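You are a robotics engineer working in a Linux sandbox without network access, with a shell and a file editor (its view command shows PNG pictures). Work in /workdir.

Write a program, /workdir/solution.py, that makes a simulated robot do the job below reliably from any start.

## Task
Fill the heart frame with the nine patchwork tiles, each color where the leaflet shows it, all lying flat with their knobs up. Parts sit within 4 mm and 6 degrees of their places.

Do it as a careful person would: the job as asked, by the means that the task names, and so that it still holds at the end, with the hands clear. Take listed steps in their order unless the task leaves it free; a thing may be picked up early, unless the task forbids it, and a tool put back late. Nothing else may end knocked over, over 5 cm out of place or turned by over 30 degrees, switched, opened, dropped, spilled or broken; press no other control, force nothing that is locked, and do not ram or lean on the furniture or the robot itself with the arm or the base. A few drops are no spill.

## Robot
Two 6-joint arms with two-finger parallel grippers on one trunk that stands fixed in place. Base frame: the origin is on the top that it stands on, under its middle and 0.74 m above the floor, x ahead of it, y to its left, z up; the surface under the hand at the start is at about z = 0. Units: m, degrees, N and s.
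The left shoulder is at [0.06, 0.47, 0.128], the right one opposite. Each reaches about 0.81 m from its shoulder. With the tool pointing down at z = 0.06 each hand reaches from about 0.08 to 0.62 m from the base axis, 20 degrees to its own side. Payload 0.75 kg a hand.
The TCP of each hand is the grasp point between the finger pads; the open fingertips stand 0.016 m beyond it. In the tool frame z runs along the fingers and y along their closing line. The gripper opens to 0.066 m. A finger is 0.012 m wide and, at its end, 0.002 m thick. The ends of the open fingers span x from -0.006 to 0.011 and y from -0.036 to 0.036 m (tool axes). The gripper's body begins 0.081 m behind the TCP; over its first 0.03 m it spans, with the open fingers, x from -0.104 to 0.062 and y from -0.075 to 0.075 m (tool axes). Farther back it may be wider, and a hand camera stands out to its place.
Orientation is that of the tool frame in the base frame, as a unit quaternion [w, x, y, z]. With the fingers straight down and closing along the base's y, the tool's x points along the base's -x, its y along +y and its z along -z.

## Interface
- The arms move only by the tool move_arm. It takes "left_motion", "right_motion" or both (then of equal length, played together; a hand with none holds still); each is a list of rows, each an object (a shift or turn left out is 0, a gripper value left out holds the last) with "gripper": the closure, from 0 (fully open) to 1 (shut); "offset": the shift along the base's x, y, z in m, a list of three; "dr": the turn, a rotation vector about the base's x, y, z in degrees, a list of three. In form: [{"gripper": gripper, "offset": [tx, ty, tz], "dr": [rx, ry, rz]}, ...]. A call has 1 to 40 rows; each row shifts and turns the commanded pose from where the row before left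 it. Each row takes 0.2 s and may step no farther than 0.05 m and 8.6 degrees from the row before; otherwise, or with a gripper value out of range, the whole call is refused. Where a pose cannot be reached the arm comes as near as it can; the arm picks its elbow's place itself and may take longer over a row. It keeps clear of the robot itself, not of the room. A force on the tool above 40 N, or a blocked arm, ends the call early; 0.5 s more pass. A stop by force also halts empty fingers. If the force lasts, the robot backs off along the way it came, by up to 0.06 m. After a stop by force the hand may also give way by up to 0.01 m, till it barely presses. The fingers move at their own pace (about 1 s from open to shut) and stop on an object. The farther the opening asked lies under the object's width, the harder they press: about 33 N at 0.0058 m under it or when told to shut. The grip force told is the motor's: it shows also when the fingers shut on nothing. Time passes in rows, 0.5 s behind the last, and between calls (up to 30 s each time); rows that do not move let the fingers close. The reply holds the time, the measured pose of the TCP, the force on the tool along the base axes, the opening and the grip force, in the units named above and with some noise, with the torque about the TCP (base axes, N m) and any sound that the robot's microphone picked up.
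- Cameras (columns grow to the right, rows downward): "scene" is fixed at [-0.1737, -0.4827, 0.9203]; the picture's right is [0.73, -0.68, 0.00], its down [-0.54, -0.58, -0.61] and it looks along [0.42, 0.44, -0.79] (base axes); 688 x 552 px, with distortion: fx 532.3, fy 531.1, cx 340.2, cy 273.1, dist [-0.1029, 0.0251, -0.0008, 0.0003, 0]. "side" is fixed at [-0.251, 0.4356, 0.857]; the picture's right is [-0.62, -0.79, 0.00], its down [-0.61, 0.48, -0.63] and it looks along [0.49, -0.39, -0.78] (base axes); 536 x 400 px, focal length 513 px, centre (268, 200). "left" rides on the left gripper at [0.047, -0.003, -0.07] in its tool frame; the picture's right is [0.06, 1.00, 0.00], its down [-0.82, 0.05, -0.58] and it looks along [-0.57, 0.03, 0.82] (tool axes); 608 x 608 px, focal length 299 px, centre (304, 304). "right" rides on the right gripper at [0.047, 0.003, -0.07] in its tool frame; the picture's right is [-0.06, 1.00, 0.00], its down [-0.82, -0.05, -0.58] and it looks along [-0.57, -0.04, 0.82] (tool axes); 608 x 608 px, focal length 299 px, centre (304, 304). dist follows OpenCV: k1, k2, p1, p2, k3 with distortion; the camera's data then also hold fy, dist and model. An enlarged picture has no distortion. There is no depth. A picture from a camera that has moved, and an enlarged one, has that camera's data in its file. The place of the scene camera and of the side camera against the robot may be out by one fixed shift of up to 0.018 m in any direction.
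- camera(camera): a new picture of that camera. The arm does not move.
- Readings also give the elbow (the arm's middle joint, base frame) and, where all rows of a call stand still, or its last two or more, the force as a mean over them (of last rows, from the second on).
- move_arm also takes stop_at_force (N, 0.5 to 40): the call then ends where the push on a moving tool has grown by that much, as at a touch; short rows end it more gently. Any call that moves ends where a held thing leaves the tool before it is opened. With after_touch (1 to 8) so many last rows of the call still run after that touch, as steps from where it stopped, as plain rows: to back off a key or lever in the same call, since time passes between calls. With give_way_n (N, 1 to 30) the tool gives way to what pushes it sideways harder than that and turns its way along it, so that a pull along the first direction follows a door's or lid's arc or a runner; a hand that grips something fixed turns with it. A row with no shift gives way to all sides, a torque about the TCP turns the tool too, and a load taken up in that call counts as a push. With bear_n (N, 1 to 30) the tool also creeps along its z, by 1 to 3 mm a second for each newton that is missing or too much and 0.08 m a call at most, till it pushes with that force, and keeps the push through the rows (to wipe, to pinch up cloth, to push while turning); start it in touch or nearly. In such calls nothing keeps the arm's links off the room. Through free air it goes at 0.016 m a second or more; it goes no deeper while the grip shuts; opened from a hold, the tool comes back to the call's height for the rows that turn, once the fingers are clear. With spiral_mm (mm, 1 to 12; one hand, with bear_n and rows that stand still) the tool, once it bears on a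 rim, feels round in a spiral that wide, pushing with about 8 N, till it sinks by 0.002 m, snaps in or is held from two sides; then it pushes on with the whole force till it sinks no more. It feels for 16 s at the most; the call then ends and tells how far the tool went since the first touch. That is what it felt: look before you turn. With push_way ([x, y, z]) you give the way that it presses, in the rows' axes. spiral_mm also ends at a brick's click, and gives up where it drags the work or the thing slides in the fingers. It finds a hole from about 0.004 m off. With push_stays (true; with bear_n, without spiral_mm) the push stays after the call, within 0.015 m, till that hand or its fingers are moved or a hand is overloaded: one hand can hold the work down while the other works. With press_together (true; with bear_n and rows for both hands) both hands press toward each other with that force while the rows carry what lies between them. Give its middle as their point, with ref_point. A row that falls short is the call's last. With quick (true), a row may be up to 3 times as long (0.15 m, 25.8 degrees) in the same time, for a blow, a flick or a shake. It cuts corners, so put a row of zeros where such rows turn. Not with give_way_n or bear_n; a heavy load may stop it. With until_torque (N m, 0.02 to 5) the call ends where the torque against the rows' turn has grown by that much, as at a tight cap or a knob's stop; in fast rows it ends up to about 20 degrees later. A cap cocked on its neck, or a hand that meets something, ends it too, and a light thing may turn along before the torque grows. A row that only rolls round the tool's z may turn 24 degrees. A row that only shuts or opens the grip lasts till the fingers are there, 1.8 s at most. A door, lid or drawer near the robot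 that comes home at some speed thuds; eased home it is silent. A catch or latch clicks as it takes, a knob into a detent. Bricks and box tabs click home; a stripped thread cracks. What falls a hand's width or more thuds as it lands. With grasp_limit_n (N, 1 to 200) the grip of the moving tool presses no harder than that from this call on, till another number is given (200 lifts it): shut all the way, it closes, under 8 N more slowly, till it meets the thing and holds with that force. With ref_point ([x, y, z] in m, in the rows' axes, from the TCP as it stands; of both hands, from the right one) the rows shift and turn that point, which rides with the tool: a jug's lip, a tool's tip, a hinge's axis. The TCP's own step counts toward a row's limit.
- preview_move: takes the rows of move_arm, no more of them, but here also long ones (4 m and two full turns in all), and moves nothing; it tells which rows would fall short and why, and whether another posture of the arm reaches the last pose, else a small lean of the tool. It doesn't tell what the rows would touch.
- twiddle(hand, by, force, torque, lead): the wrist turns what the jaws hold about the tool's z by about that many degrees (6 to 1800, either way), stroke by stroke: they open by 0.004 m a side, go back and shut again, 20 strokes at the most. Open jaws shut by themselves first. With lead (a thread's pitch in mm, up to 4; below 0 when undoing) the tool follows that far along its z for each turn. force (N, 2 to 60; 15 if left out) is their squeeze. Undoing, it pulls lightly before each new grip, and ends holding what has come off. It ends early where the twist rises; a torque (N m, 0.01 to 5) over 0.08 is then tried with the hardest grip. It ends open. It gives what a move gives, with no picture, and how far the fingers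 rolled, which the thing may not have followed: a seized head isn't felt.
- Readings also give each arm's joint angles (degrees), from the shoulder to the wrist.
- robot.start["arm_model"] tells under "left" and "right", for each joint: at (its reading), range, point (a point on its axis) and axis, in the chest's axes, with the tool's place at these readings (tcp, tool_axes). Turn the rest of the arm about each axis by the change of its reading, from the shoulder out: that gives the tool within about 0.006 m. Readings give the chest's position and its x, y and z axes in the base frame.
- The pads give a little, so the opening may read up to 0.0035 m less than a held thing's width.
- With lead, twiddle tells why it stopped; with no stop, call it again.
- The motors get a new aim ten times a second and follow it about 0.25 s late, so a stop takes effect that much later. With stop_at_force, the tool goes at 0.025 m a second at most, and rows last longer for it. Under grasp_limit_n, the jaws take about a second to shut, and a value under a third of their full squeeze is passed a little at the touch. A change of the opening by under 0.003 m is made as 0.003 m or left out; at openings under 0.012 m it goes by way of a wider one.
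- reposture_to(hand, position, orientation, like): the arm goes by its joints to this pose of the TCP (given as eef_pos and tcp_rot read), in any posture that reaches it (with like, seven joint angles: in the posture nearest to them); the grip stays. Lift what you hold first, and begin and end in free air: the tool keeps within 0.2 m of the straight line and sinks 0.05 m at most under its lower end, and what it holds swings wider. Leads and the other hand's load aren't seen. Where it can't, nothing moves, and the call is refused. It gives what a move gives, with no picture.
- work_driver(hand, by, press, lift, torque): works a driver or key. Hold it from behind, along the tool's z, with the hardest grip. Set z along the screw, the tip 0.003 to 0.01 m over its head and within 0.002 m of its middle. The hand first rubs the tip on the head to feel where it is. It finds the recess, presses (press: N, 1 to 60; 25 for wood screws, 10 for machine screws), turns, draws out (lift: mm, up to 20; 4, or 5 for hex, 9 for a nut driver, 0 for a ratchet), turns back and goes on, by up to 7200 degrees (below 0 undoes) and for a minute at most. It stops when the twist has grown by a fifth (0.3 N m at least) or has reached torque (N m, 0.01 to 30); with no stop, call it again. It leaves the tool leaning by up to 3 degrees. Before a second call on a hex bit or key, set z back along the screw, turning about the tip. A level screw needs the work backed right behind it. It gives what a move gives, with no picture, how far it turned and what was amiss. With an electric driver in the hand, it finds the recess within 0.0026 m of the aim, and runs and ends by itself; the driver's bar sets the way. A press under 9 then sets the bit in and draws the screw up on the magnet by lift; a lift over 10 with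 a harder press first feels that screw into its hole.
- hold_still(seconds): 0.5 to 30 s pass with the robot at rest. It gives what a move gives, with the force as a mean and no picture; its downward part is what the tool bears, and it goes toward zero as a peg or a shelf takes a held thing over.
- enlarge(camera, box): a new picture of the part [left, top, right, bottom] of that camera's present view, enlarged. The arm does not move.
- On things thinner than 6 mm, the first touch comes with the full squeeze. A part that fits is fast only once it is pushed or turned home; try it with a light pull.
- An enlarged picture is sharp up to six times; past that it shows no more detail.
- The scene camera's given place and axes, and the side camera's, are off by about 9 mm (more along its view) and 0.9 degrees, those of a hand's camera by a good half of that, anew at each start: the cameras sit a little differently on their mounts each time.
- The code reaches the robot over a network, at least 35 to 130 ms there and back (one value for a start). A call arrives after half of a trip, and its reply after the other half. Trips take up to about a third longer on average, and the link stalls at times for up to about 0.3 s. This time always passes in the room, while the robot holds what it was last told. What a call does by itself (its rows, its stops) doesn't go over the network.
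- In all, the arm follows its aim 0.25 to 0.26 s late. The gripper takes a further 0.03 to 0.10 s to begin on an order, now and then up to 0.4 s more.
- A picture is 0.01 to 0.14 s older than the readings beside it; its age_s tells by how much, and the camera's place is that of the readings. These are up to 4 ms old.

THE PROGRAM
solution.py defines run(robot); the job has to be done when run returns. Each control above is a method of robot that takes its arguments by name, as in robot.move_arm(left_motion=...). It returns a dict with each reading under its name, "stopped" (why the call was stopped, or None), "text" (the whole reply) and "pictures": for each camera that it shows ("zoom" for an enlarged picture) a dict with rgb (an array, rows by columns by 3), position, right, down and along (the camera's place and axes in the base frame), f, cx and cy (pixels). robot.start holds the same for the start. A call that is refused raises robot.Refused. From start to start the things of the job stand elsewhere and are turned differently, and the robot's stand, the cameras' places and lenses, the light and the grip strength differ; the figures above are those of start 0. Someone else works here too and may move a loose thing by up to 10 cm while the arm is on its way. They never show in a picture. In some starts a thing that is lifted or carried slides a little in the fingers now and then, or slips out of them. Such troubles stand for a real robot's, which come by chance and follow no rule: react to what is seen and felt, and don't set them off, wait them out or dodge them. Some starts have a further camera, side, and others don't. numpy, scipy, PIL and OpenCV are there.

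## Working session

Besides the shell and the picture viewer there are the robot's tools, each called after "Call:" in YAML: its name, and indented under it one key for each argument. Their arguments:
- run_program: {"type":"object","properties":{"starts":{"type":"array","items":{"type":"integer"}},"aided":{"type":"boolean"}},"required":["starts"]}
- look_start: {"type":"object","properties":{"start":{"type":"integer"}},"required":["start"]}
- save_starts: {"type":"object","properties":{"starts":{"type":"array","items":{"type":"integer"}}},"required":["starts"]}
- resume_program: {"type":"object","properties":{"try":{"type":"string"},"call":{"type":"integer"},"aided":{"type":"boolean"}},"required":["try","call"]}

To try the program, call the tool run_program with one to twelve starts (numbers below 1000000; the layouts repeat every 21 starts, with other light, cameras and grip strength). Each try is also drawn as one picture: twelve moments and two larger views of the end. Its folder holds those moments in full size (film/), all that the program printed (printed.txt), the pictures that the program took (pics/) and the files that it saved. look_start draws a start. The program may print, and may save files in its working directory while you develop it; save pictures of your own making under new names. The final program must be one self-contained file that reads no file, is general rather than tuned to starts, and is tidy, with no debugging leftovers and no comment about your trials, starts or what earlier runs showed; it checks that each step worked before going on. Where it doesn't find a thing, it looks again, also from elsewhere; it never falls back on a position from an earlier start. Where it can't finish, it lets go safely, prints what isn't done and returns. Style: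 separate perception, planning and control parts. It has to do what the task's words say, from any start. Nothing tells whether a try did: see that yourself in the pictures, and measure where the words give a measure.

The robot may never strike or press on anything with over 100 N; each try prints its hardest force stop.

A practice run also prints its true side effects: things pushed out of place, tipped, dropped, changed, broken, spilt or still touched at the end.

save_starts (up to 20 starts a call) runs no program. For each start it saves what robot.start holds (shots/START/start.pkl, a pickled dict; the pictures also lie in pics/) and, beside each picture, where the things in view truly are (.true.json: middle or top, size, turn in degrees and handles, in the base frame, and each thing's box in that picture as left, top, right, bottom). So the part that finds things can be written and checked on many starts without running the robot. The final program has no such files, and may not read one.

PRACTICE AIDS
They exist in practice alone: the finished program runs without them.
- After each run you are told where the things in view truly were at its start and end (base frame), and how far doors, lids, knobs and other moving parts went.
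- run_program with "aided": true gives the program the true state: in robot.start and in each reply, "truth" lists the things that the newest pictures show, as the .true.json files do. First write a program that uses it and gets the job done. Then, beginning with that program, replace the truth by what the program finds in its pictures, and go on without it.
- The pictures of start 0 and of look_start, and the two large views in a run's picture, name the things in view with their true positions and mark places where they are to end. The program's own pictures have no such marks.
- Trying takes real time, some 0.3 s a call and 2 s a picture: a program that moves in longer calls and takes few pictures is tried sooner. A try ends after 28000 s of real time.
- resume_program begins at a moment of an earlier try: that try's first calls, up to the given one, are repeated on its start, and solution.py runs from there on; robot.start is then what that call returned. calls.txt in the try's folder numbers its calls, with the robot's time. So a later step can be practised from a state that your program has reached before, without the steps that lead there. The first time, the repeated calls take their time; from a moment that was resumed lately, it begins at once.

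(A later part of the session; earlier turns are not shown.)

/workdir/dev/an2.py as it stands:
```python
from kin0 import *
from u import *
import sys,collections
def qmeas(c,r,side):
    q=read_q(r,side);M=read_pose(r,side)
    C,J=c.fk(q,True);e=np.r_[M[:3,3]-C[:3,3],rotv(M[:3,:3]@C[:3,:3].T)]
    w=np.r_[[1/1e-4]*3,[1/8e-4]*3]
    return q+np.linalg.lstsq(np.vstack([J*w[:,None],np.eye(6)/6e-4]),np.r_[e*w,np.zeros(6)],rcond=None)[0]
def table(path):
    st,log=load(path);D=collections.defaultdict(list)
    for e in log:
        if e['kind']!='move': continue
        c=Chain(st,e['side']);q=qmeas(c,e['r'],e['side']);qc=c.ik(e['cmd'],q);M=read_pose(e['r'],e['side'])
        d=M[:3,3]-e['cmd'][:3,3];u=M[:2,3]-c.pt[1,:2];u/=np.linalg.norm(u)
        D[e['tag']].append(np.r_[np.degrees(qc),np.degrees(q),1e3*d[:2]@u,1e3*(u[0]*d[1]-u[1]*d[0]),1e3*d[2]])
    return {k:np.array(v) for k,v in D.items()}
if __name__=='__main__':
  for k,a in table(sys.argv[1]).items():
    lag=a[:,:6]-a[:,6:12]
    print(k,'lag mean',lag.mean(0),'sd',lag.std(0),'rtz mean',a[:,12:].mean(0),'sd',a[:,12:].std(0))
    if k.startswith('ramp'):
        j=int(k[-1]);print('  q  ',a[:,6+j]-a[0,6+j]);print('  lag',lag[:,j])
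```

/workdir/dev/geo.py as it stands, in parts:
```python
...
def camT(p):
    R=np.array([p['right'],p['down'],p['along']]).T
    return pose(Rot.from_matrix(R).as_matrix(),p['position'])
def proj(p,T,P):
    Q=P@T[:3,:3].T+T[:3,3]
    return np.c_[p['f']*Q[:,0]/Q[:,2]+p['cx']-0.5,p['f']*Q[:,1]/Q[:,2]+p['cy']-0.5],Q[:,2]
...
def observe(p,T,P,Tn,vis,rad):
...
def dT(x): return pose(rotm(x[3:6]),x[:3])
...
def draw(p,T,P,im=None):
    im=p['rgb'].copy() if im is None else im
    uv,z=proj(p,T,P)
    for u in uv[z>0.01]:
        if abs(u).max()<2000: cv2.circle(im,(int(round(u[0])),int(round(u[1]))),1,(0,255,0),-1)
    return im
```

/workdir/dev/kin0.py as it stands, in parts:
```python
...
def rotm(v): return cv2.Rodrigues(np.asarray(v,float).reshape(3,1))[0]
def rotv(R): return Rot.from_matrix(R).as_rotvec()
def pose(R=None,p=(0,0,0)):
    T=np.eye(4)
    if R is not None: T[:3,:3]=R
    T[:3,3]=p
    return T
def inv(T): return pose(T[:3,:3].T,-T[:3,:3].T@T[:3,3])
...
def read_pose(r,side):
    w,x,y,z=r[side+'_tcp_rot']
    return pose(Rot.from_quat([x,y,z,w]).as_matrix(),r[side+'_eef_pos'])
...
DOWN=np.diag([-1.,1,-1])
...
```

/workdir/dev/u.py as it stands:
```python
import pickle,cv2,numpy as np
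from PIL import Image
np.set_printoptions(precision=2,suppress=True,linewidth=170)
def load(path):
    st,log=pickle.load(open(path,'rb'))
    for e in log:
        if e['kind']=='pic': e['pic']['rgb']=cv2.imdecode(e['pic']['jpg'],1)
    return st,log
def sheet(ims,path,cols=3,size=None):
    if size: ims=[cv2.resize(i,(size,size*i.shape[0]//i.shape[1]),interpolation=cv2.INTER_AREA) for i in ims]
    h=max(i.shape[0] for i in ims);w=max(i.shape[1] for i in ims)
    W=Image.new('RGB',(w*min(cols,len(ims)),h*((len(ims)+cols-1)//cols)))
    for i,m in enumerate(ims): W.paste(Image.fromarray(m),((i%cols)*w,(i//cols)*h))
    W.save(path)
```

Call:
run_program:
  starts: [0]

```text
start 0: the program ran to its end; ended at 374 s after 194 calls; force stops 0; side effects: none; picture: runs/005_start0/film.png
truly, at the start (base frame, m): heart frame middle [0.328, 0.0, 0.024], turned -89.0 degrees; square tile middle [0.33, -0.225, 0.024], turned -130.0 degrees; trapezoid tile middle [0.434, 0.28, 0.024], turned -44.0 degrees; slanted tile middle [0.171, -0.272, 0.021], turned 7.0 degrees; triangle tile middle [0.178, 0.205, 0.024], turned -71.0 degrees; quarter tile middle [0.506, -0.374, 0.022], turned -123.0 degrees; quarter tile middle [0.196, 0.313, 0.024], turned 87.0 degrees; quarter tile middle [0.314, 0.315, 0.024], turned -44.0 degrees; wedge tile middle [0.432, -0.204, 0.024], turned -29.0 degrees; wedge tile middle [0.32, 0.203, 0.024], turned 21.0 degrees; patchwork project board middle [0.329, 0.0, 0.005], turned -89.0 degrees; patchwork leaflet middle [0.595, 0.006, 0.133], turned -89.0 degrees
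truly, at the end (base frame, m): heart frame middle [0.328, 0.0, 0.024], turned -89.0 degrees; square tile middle [0.33, -0.225, 0.024], turned -130.0 degrees; trapezoid tile middle [0.434, 0.28, 0.024], turned -44.0 degrees; slanted tile middle [0.171, -0.272, 0.021], turned 7.0 degrees; triangle tile middle [0.178, 0.205, 0.024], turned -71.0 degrees; quarter tile middle [0.506, -0.374, 0.022], turned -123.0 degrees; quarter tile middle [0.196, 0.313, 0.024], turned 87.0 degrees; quarter tile middle [0.314, 0.315, 0.024], turned -44.0 degrees; wedge tile middle [0.432, -0.204, 0.024], turned -29.0 degrees; wedge tile middle [0.32, 0.203, 0.024], turned 21.0 degrees; patchwork project board middle [0.329, 0.0, 0.005], turned -89.0 degrees; patchwork leaflet middle [0.595, 0.006, 0.133], turned -89.0 degrees
```

```bash
cd /workdir/dev; python3 an2.py $(ls -d ../runs/* | tail -1)/log.pkl
```

```text
 lag mean [-0.03  0.72 -0.21 -0.4  -0.82  0.27] sd [0. 0. 0. 0. 0. 0.] rtz mean [-3.29  1.66  5.4 ] sd [0. 0. 0.]
rest lag mean [-0.03  0.72 -0.21 -0.4  -0.82  0.27] sd [0. 0. 0. 0. 0. 0.] rtz mean [-3.29  1.66  5.4 ] sd [0. 0. 0.]
ramp0 lag mean [ 0.18  0.73 -0.76 -0.43 -0.23  0.38] sd [0.16 0.02 0.19 0.04 0.21 0.11] rtz mean [-3.69 -0.15  2.63] sd [0.13 1.37 0.92]
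  q   [ 0.    0.    0.01 -0.   -0.    0.01  0.01  0.13  0.23  0.31  0.31  0.31  0.31  0.31  0.21  0.21  0.12  0.12  0.12  0.02 -0.07 -0.15 -0.25 -0.31 -0.57 -0.57 -0.57 -0.57
 -0.57 -0.57 -0.41 -0.26]
  lag [ 0.04  0.12  0.18  0.27  0.34  0.4   0.48  0.43  0.41  0.4   0.33  0.25  0.18  0.1   0.13  0.05  0.07 -0.   -0.08 -0.05 -0.04 -0.03 -0.01 -0.03  0.16  0.08  0.16  0.23
  0.31  0.38  0.3   0.23]
ramp1 lag mean [ 0.22  0.24 -1.09 -0.42 -0.03  0.29] sd [0.03 0.83 0.19 0.08 0.18 0.04] rtz mean [-4.62 -0.5  -3.36] sd [0.47 0.36 6.53]
  q   [ 0.    0.27  0.55  0.82  0.86  1.4   1.48  1.69  2.51  2.5   2.5   2.5   2.51  2.5   2.49  2.49  2.35  2.09  1.76  1.28  1.26  0.74  0.56  0.18  0.19 -0.21 -0.32 -0.33
 -0.31 -0.3  -0.31 -0.33]
  lag [ 1.05  1.08  1.1   1.13  1.39  1.15  1.37  1.46  0.94  1.25  0.95  0.65  0.34  0.05 -0.25 -0.54 -0.7  -0.74 -0.71 -0.53 -0.81 -0.59 -0.71 -0.63 -0.95 -0.84 -0.43 -0.12
  0.16  0.45  0.76  1.08]
ramp2 lag mean [ 0.21  0.83 -1.05 -0.43 -0.05  0.28] sd [0.01 0.15 0.18 0.07 0.18 0.01] rtz mean [-4.26 -0.35  2.02] sd [1.01 0.2  1.47]
  q   [ 0.    0.32  0.33  0.33  0.76  0.92  1.35  1.3   1.3   1.5   1.5   1.28  1.18  1.05  0.58  0.6   0.59  0.32  0.21 -0.12 -0.24 -0.62 -0.79 -0.8  -1.23 -1.24 -1.24 -1.23
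 -1.24 -1.03 -0.44 -0.43]
  lag [-1.09 -1.22 -1.04 -0.86 -1.1  -1.07 -1.31 -1.07 -0.88 -0.9  -1.09 -1.06 -1.14 -1.2  -0.92 -1.12 -1.3  -1.22 -1.3  -1.16 -1.22 -1.03 -1.04 -1.22 -0.98 -1.16 -0.97 -0.79
 -0.6  -0.62 -1.02 -0.84]
ramp4 lag mean [ 0.2   0.72 -1.03 -0.36 -0.15  0.26] sd [0.02 0.01 0.05 0.11 0.23 0.02] rtz mean [-4.59 -0.51  1.11] sd [0.93 0.37 0.24]
  q   [ 0.   -0.02 -0.02  0.5   0.5   0.5   0.5   1.    1.    1.    1.    1.    1.    0.93  0.7   0.7   0.7   0.5   0.3   0.3  -0.01 -0.01 -0.28 -0.28 -0.51 -0.51 -0.52 -0.51
 -0.51 -0.51 -0.51 -0.51]
  lag [-0.04  0.1   0.23 -0.17 -0.05  0.08  0.2  -0.17 -0.05  0.08 -0.05 -0.17 -0.29 -0.35 -0.24 -0.37 -0.49 -0.42 -0.35 -0.47 -0.28 -0.41 -0.26 -0.39 -0.28 -0.41 -0.28 -0.16
 -0.03  0.09  0.21  0.34]
up lag mean [ 0.15 -0.23 -1.47 -0.47  0.2   0.19] sd [0.15 0.44 0.18 0.02 0.16 0.15] rtz mean [-4.99  0.33 -9.63] sd [0.5  1.34 3.92]
down lag mean [ 0.18  0.56 -0.69 -0.47 -0.31  0.2 ] sd [0.1  0.32 0.16 0.02 0.15 0.1 ] rtz mean [-3.72  0.02  1.46] sd [0.46 0.91 2.73]
d2 lag mean [ 0.2   0.15 -0.96 -0.36 -0.11  0.4 ] sd [0.08 0.2  0.15 0.06 0.16 0.1 ] rtz mean [-4.41 -0.49 -3.63] sd [0.42 0.66 1.33]
d4 lag mean [ 0.27  0.07 -0.83 -0.32 -0.17  0.43] sd [0.03 0.06 0.15 0.08 0.18 0.06] rtz mean [-4.04 -1.28 -3.64] sd [0.36 0.24 1.06]
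d2small lag mean [ 0.25  0.24 -0.77 -0.42 -0.2   0.42] sd [0.05 0.15 0.14 0.06 0.15 0.12] rtz mean [-3.86 -0.79 -1.76] sd [0.56 0.43 1.8 ]
```

```bash
cd /workdir
cd dev; cat > fittile.py <<'E'
from geo import *
st,log=load('../runs/004_start0/log.pkl')
r=0.07
UV=np.array([[1,1],[-1,1]])/2**.5
def sector(c,a,b): return [c]+[(c[0]+np.cos(t),c[1]+np.sin(t)) for t in np.radians(np.linspace(a,b,int((b-a)/2.5)+1))]
SH=dict(square=[(0,0),(1,0),(1,1),(0,1)],green=sector((2,1),-45,0),pink=sector((1,2),90,180),teal=[(0,1),(1,1),(2,2),(1,2)],white=[(1,0),(2,0),(2,2),(1,1)],red=sector((2,1),0,90),purple=sector((2,1),-90,-45),brown=[(0,1),(1,2),(0,2)],cream=sector((1,2),0,90))
TR=dict(square=(0.33,-0.225,-130),green=(0.432,-0.204,-29),pink=(0.506,-0.374,-123),teal=(0.171,-0.272,7),white=(0.434,0.28,-44),red=(0.314,0.315,-44),purple=(0.32,0.203,21),brown=(0.178,0.205,-71),cream=(0.196,0.313,87))
E=[e for e in log if e['kind']=='pic' and e['tag']=='tile']
old=pickle.load(open('../runs/003_start0/log.pkl','rb'));old=[p for t,x in old for p in x['pictures'].values()]
ims=[]
for name,pics in dict(purple=[old[6]],red=[old[2],E[21]['pic']],white=[E[17]['pic'],old[2]],square=[[e for e in log if e['kind']=='pic' and e['tag']=='frame'][15]['pic']],cream=[E[33]['pic']],brown=[E[29]['pic']]).items():
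  V=np.array(SH[name])*r@UV;mid=(V.min(0)+V.max(0))/2
  m=cv2.moments(V.astype(np.float32)*1000);c=np.array([m['m10'],m['m01']])/m['m00']/1000
  V=V-c;P=[];N=[]
  for a,b in zip(V,np.roll(V,-1,0)):
    L=np.linalg.norm(b-a);t=(b-a)/L
    for s in ([L/2] if L<0.01 else np.arange(0.005,L-0.004,0.002)): P.append(a+t*s);N.append([t[1],-t[0]])
  P=np.array(P);N=np.array(N);n=len(P);Tn=np.tile(np.c_[-N[:,1],N[:,0],np.zeros(n)],(2,1))
  pts=lambda h:np.vstack([np.c_[P-N*0.0005,np.full(n,z)] for z in (0,-h)])
  for p in pics:
    x,y,yaw=TR[name];W=pose(rotm([0,0,np.radians(yaw)]),[x,y,0.017])@pose(None,np.r_[c-mid,0]);T=inv(camT(p))@W
    # coarse shift search
    g=cv2.GaussianBlur(p['rgb'].astype(np.float32),(0,0),3);G=np.sqrt((cv2.Sobel(g,5,1,0)**2+cv2.Sobel(g,5,0,1)**2).sum(2));G=np.minimum(G,40)
    uv,z=proj(p,T,pts(0)[:n]);R=int(p['f']*0.14)
    sh=np.array([(a,b) for a in range(-R,R,3) for b in range(-R,R,3)]);X=np.clip(uv[None]+sh[:,None],0,607).astype(int)
    s=sh[G[X[...,1],X[...,0]].sum(1).argmax()];T[:2,3]+=s*T[2,3]/p['f']
    h=0.008
    for rad in (20,12,8,5,4,3,3,3):
        C=inv(T)[:3,3];face=((C[:2]-P)*N).sum(1)/C[2]
        idx,q,nn=observe(p,T,pts(h),Tn,np.r_[(face<0)|(face>0.15),face>0.15],rad)
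        f=lambda x:((proj(p,T@dT(x),pts(x[6])[idx])[0]-q)*nn).sum(1)
        res=least_squares(lambda x:np.r_[f(x),(x[6]-0.008)*(1e5 if rad>5 else 10)],np.r_[np.zeros(6),h],loss='cauchy',f_scale=rad/6,x_scale=0.01);T=T@dT(res.x);h=res.x[6]
    print(name,'h %.2f'%(h*1e3),'res %.2f'%np.median(abs(res.fun)),(camT(p)@T)[:3,3]*1e3,(camT(p)@T)[:3,2]*57.3)
    a=np.linspace(0,6.28,40)
    K=np.vstack([np.c_[0.008*np.cos(a),0.008*np.sin(a),0*a+z] for z in (0,0.021)])
    ims.append(draw(p,T,np.vstack([pts(h)[idx],K])))
F=[e for e in log if e['kind']=='pic' and e['tag']=='fing']
sheet(ims[:5]+[F[7]['pic']['rgb']],'../tmp/a.png')
print([e['r']['right_grip_width'] for e in F])
E
python3 fittile.py
```

```text
purple h 8.00 res 0.20 [319.18 215.61  29.05] [-24.09  -1.52  51.97]
red h 8.00 res 0.24 [319.3  321.59  22.75] [ -0.53 -12.25  55.97]
red h 8.00 res 0.18 [323.31 324.46  19.17] [-0.57 -0.02 57.3 ]
white h 8.00 res 0.06 [428.47 286.74  18.44] [ 1.59  0.6  57.27]
white h 8.00 res 0.15 [370.03 255.74 187.22] [-52.28 -22.81  -5.42]
square h 7.82 res 0.40 [ 379.72 -290.8   -44.64] [ 2.02 10.48 56.3 ]
cream h 8.00 res 0.03 [195.99 319.51  17.7 ] [ 1.6  -0.22 57.28]
brown h 8.00 res 0.01 [177.46 221.76 196.38] [ 10.05 -51.05  24.01]
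[0.066, 0.066, 0.0459, 0.0459, 0.026, 0.026, 0.017, 0.017, 0.0, 0.0, 0.0657, 0.0657]
```

View /workdir/tmp/a.png

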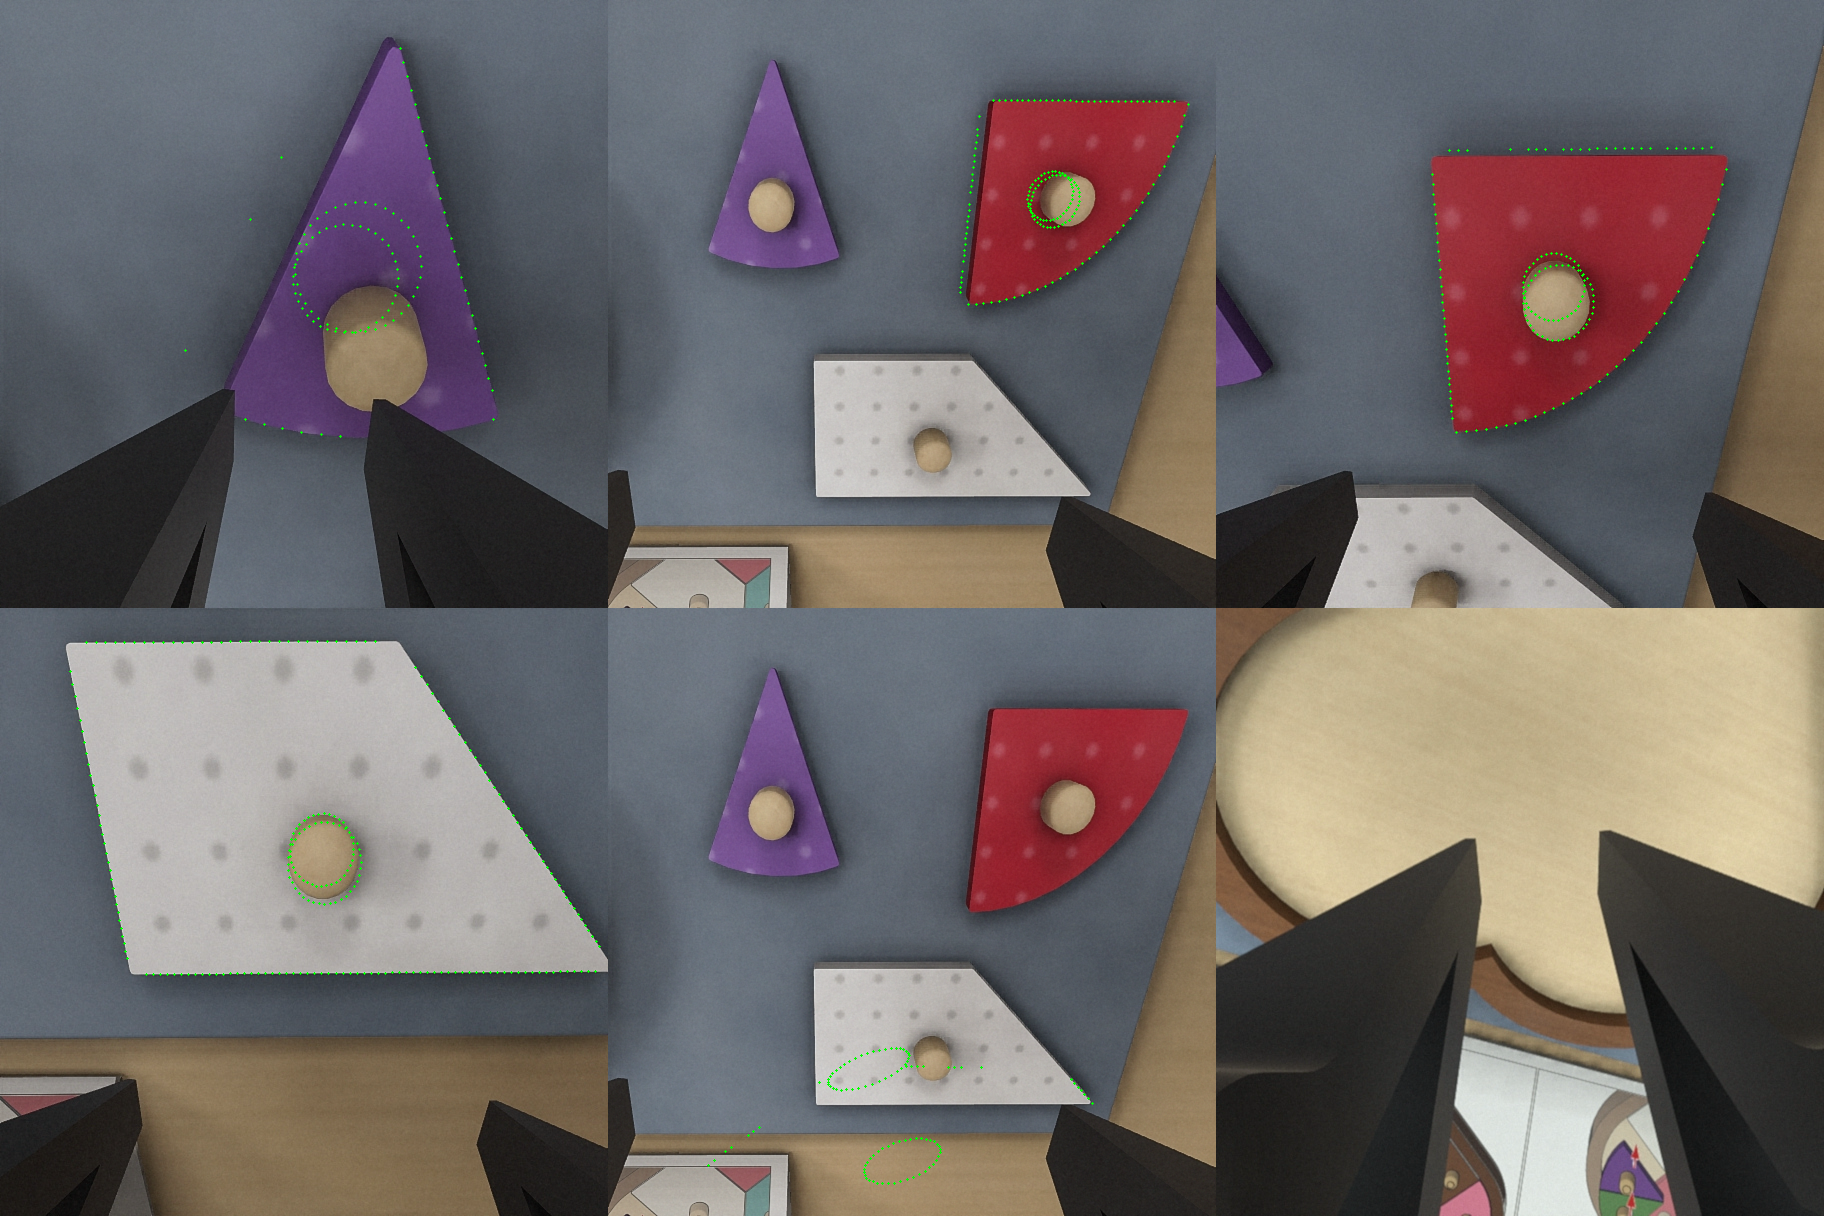

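```bash
cd /workdir/dev; cat > fing.py <<'E'
from geo import *
st,log=load('../runs/004_start0/log.pkl')
F=[e for e in log if e['kind']=='pic' and e['tag']=='fing']
for s in (0,1,2):
  d=pickle.load(open(f'../shots/{s}/start.pkl','rb'))
  for side in('left','right'):
    M=inv(read_pose(d,side))@camT(d['pictures'][side]);print(side,M[:3,3]*1e3,np.degrees(rotv(M[:3,:3])))
for e in F[:8]:
    p=e['pic'];im=cv2.GaussianBlur(p['rgb'],(0,0),0.8).max(2)
    m=cv2.morphologyEx((im<105).astype(np.uint8),cv2.MORPH_OPEN,np.ones((3,3)))
    b=cv2.GaussianBlur(p['rgb'],(0,0),1).astype(int);m[(b[...,0]-b[...,2])>22]=0
    cs,_=cv2.findContours(m,cv2.RETR_EXTERNAL,cv2.CHAIN_APPROX_NONE)
    if e['box'] is None:
      for c in cs:
        if cv2.contourArea(c)>5000: print(e['r']['right_grip_width'],cv2.approxPolyDP(c,1.5,True)[:,0].tolist())
sheet([F[k]['pic']['rgb'] for k in (0,2,6)],'../tmp/a.png')
E
python3 fing.py
```

```text
left [ 46.97  -1.35 -69.57] [-28.12 -26.59  83.56]
right [ 46.47   2.76 -70.83] [-26.85 -28.81  90.18]
left [ 47.14  -1.57 -69.65] [-28.15 -26.43  83.65]
right [ 46.26   2.79 -70.88] [-26.9  -28.64  90.27]
left [ 47.07  -1.37 -69.56] [-28.15 -26.54  83.54]
right [ 46.09   2.54 -70.97] [-26.93 -28.59  90.23]
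0.066 [[204, 258], [179, 264], [172, 269], [160, 271], [113, 291], [104, 292], [99, 296], [0, 332], [0, 443], [13, 439], [19, 440], [23, 436], [28, 439], [31, 434], [40, 431], [45, 433], [47, 429], [53, 428], [64, 418], [70, 418], [69, 415], [83, 399], [88, 398], [92, 392], [99, 389], [111, 377], [114, 377], [96, 401], [96, 405], [85, 414], [87, 415], [86, 420], [74, 434], [71, 434], [70, 441], [50, 470], [15, 542], [6, 553], [0, 552], [0, 607], [104, 607], [123, 570], [195, 336], [203, 317], [202, 314], [206, 307], [205, 303], [211, 291], [211, 280]]
0.066 [[422, 247], [417, 274], [424, 289], [426, 299], [432, 308], [432, 313], [446, 344], [453, 355], [461, 378], [468, 389], [546, 569], [562, 592], [577, 607], [607, 607], [607, 447], [579, 414], [541, 376], [512, 343], [513, 341], [540, 360], [545, 361], [607, 405], [607, 290], [531, 272], [528, 270], [528, 267], [540, 261], [541, 258], [537, 258], [520, 267], [513, 267], [443, 249]]
0.0459 [[235, 256], [199, 271], [190, 272], [182, 278], [170, 281], [133, 298], [127, 298], [122, 303], [0, 354], [0, 607], [158, 607], [171, 580], [202, 446], [206, 442], [205, 430], [211, 418], [215, 393], [222, 373], [241, 361], [258, 355], [293, 400], [297, 411], [294, 398], [260, 352], [256, 352], [224, 369], [222, 367], [241, 285], [238, 262]]
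0.0459 [[390, 248], [386, 277], [400, 314], [400, 320], [405, 329], [404, 332], [425, 383], [447, 446], [448, 454], [487, 560], [501, 589], [514, 607], [607, 607], [607, 526], [601, 528], [598, 525], [567, 468], [545, 434], [503, 385], [505, 382], [537, 410], [607, 428], [607, 312], [570, 299], [569, 296], [580, 288], [584, 290], [582, 288], [578, 288], [566, 297], [513, 282], [511, 279], [514, 276], [543, 261], [545, 257], [541, 257], [503, 277], [497, 277], [464, 266], [458, 267], [446, 262]]
0.026 [[268, 255], [262, 256], [208, 283], [201, 284], [195, 289], [183, 293], [159, 306], [155, 306], [139, 316], [128, 315], [132, 316], [92, 336], [79, 346], [68, 347], [60, 351], [52, 350], [44, 355], [0, 354], [0, 607], [213, 607], [222, 582], [232, 530], [231, 521], [235, 510], [234, 506], [239, 486], [243, 451], [246, 447], [246, 434], [255, 394], [253, 389], [257, 368], [260, 362], [263, 361], [296, 407], [294, 399], [260, 352], [267, 322], [266, 313], [271, 285]]
0.026 [[357, 250], [355, 277], [368, 322], [368, 330], [384, 380], [437, 572], [453, 606], [607, 607], [607, 331], [590, 330], [563, 323], [549, 316], [547, 312], [544, 313], [529, 307], [519, 306], [508, 298], [509, 293], [515, 288], [511, 288], [506, 293], [506, 298], [500, 298], [487, 292], [494, 286], [543, 260], [544, 257], [481, 289], [476, 289]]
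0.017 [[282, 254], [215, 288], [207, 290], [200, 296], [190, 299], [144, 325], [140, 324], [133, 314], [124, 316], [132, 314], [139, 322], [137, 327], [113, 343], [96, 350], [66, 353], [63, 351], [63, 348], [60, 350], [52, 349], [48, 352], [22, 353], [0, 359], [0, 607], [238, 607], [245, 584], [249, 550], [253, 537], [252, 529], [256, 511], [257, 490], [262, 453], [265, 450], [264, 440], [273, 382], [275, 379], [279, 381], [293, 401], [296, 409], [294, 399], [274, 372], [282, 322], [281, 311], [285, 283]]
0.017 [[342, 251], [341, 277], [352, 321], [353, 333], [385, 456], [388, 481], [393, 489], [414, 577], [426, 607], [607, 607], [607, 329], [558, 332], [538, 325], [535, 321], [567, 296], [539, 318], [531, 321], [489, 305], [479, 297], [470, 297], [455, 290], [445, 289], [438, 284], [421, 280], [353, 253]]
```

View /workdir/tmp/a.png

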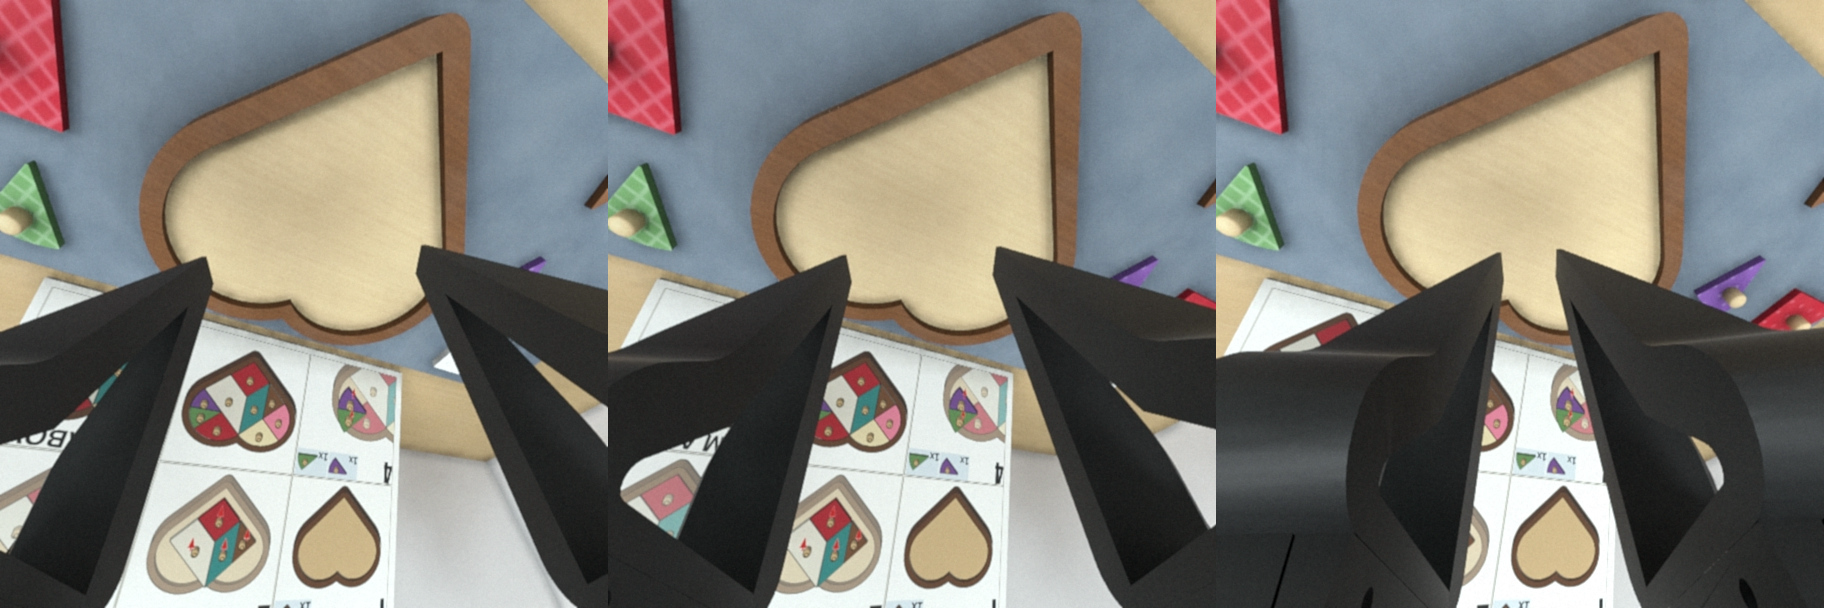

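```bash
cd /workdir/dev; cat > fing2.py <<'E'
from geo import *
st,log=load('../runs/004_start0/log.pkl')
MT={}
for side in('left','right'):
    a=[]
    for e in log:
        if e['kind']=='pic' and e['side']==side and e['box'] is None and not e['tag'].startswith('hys'):
            M=inv(read_pose(e['r'],side))@camT(e['pic']);a.append(np.r_[M[:3,3]*1e3,np.degrees(rotv(M[:3,:3]))])
            if e['tag']=='fing': print(a[-1])
    a=np.array(a);print(side,a.mean(0),a.std(0),a.min(0),a.max(0));MT[side]=pose(rotm(np.radians(a.mean(0)[3:])),[0.047,-0.003 if side=='left' else 0.003,-0.07])
F=[(e['pic'],e['r']['right_grip_width']) for e in log if e['kind']=='pic' and e['tag']=='fing'][:8]
old=pickle.load(open('../runs/003_start0/log.pkl','rb'));w=[x['left_grip_width'] for t,x in old if 'left_grip_width' in x][-1];old=[p for t,x in old for p in x['pictures'].values()]
G=[('right',F),('left',[(old[2],.066),(old[3],.066),(old[4],.066),(old[5],w),(old[6],w)])]
for s in range(1,20):
  d=pickle.load(open(f'../shots/{s}/start.pkl','rb'))
  for side in('left','right'): G.append((side,[(d['pictures'][side],0.066)]))
def pts(g,w):
    xa,xb,ya,xc,yc,xk,yk,y0=g
    segs=[((xa,y0,0.016),(xb,y0,0.016),6),((xb,y0,0.016),(xc,yc,-0.05),14),((xa,ya,0.016),(xk,yk,-0.02),14)]
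    P=[];T=[]
    for s in (1,-1):
        for a,b,n in segs:
            a=(np.array(a)+[0,w/2,0])*[1,s,1];b=(np.array(b)+[0,w/2,0])*[1,s,1]
            for t in (np.arange(n)+1)/(n+1): P.append(a+t*(b-a));T.append((b-a)/np.linalg.norm(b-a))
    return np.array(P),np.array(T)
g=np.array([0.006,-0.006,0.002,-0.012,0,0.012,0.018,0])
X=[]
rng=np.random.default_rng(0)
def coarse(side,pics,g):
    x=np.zeros(6);sd=np.r_[[.005]*3,[.005]*3]
    p,w=[a for a in pics if a[0]['f']<400][0]
    P,_=pts(g,w)
    for sg in (8,6,5,4,3,2,2):
        b=cv2.GaussianBlur(np.log(p['rgb'].max(2).clip(35,80).astype(np.float32)),(0,0),sg);M=np.hypot(cv2.Sobel(b,5,1,0),cv2.Sobel(b,5,0,1))
        c=x+rng.normal(size=(500,6))*sd
        sc=[]
        for k in c:
            uv=np.clip(proj(p,inv(dT(np.r_[k[:3],0,0,0])@MT[side]@dT(np.r_[0,0,0,k[3:]])),P)[0],0,607).astype(int);sc.append(M[uv[:,1],uv[:,0]].sum())
        el=c[np.argsort(sc)[-25:]];x=el.mean(0);sd=el.std(0)*1.1
    return x
Tm=lambda side,k:inv(dT(np.r_[k[:3],0,0,0])@MT[side]@dT(np.r_[0,0,0,k[3:6]]))
def run(G,g,free,rads):
  X=[coarse(s,p,g) for s,p in G]
  for rad in rads:
    obs=[]
    for (side,pics),x in zip(G,X):
        for p,w in pics:
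            p['fm']=np.zeros((608,608),bool);P,Tn=pts(g,w);obs.append(observe(p,Tm(side,x),P,Tn,np.ones(len(P),bool),rad*(1 if p['f']<400 else 2)))
    def f(v):
        out=[];k=0;gg=np.r_[g[:1],v[1:8]] if free else g
        for i,(side,pics) in enumerate(G):
            x=v[8+6*i:14+6*i];out.append(x/np.r_[[.003]*3,[.005]*3]*0.3)
            for p,w in pics:
                o=obs[k];k+=1;out.append(((proj(p,Tm(side,x),pts(gg,w)[0][o[0]])[0]-o[1])*o[2]).sum(1))
        return np.concatenate(out+[(v[:8]-g)*10])
    r=least_squares(f,np.r_[g,np.ravel(X)],loss='soft_l1',f_scale=0.5,x_scale=0.01);g=r.x[:8];X=r.x[8:].reshape(-1,6)
  return g,X,np.median(abs(r.fun))
g,X,res=run(G[:2],g,True,(20,15,10,6,3,2,2));print(g*1e3,res,X*1e3)
A=[]
for k in G[2:]:
    _,X,res=run([k],g,False,(5,3,2));A.append(np.r_[X[0]*1e3,res])
A=np.array(A);print(A[:10]);print(np.median(A[::2],0),np.median(A[1::2],0),A.mean(0),A.std(0),abs(A).max(0))
# kink back-projection
for (side,pics),x in zip(G[:1],run(G[:1],g,False,(5,3))[1]):
    p,w=pics[6]
    for z in (-0.02,-0.03,-0.035,-0.04,-0.045,-0.05):
        t=(0.016-z)/0.036;a=np.array([g[0]+t*(g[5]-g[0]),w/2+g[2]+t*(g[6]-g[2]),z]);print(a*1e3,proj(p,Tm(side,x),np.array([a,a*[1,-1,1]]))[0].ravel())
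E
python3 fing2.py
```

```text
left [ 47.22  -1.32 -69.39 -28.09 -26.53  83.63] [0.15 0.17 0.12 0.09 0.06 0.05] [ 47.    -1.54 -69.55 -28.21 -26.61  83.5 ] [ 47.47  -0.88 -69.18 -27.92 -26.43  83.71]
[ 46.21   2.8  -70.88 -26.79 -28.67  90.15]
[ 46.22   2.79 -71.14 -26.78 -28.67  90.1 ]
[ 46.18   2.65 -71.13 -26.78 -28.59  90.14]
[ 46.17   2.89 -70.84 -26.78 -28.68  90.1 ]
[ 46.08   2.84 -70.82 -26.8  -28.58  90.14]
[ 46.01   2.76 -70.95 -26.73 -28.59  90.11]
right [ 46.21   2.64 -71.02 -26.83 -28.57  90.17] [0.21 0.18 0.31 0.1  0.08 0.06] [ 45.92   2.3  -72.24 -27.08 -28.68  90.09] [ 46.98   2.96 -70.65 -26.68 -28.35  90.3 ]
[  6.    -3.94   1.67 -27.33   6.62  13.31  17.99  -0.11] 0.1837531740481843 [[-1.03 -3.66  2.25 -7.03  5.5  -0.08]
 [ 6.34 -1.84 -0.37  7.12  0.8  -4.48]]
[[  5.78  -3.16  -8.67  -5.93   2.01  -1.64   0.05]
 [  3.66  -3.21  -4.6   -8.76   0.32   4.11   0.07]
 [ -6.69   1.41   4.08   2.93  12.54 -11.51   0.28]
 [  2.82  -0.42   4.69   0.03  -7.71   4.03   0.06]
 [ -6.32  -3.32   5.5  -10.25   4.77  -0.7    0.09]
 [-13.28   0.56   2.49  -1.89  22.26   3.44   0.26]
 [ -6.03  -0.82  -0.08  -3.47  11.13 -10.75   0.06]
 [ -0.56   3.35  -0.18   0.53  -0.87  -7.01   0.09]
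 [  0.16  -0.4   -0.46   6.71   9.92  -2.37   0.06]
 [  2.72   2.05  -3.82 -15.69  -2.44   6.14   0.07]]
[-1.22 -0.4   0.08 -3.47  6.19 -1.64  0.06] [-0.52 -0.69 -0.18 -9.57 -1.65  4.03  0.08] [-0.62 -0.52 -0.34 -6.15  1.45 -0.02  0.08] [4.47 2.49 4.08 6.14 7.78 6.13 0.05] [13.28  4.88  9.02 19.23 22.26 14.7   0.28]
[ 13.31  26.49 -20.  ] [454.26 290.5  180.57 303.74]
[ 15.34  31.03 -30.  ] [512.15 312.67 129.88 330.22]
[ 16.35  33.29 -35.  ] [550.69 327.42  96.75 347.53]
[ 17.36  35.56 -40.  ] [598.78 345.83  56.05 368.79]
[ 18.38  37.83 -45.  ] [660.49 369.46   4.86 395.53]
[ 19.39  40.09 -50.  ] [742.58 400.89 -61.46 430.18]
```

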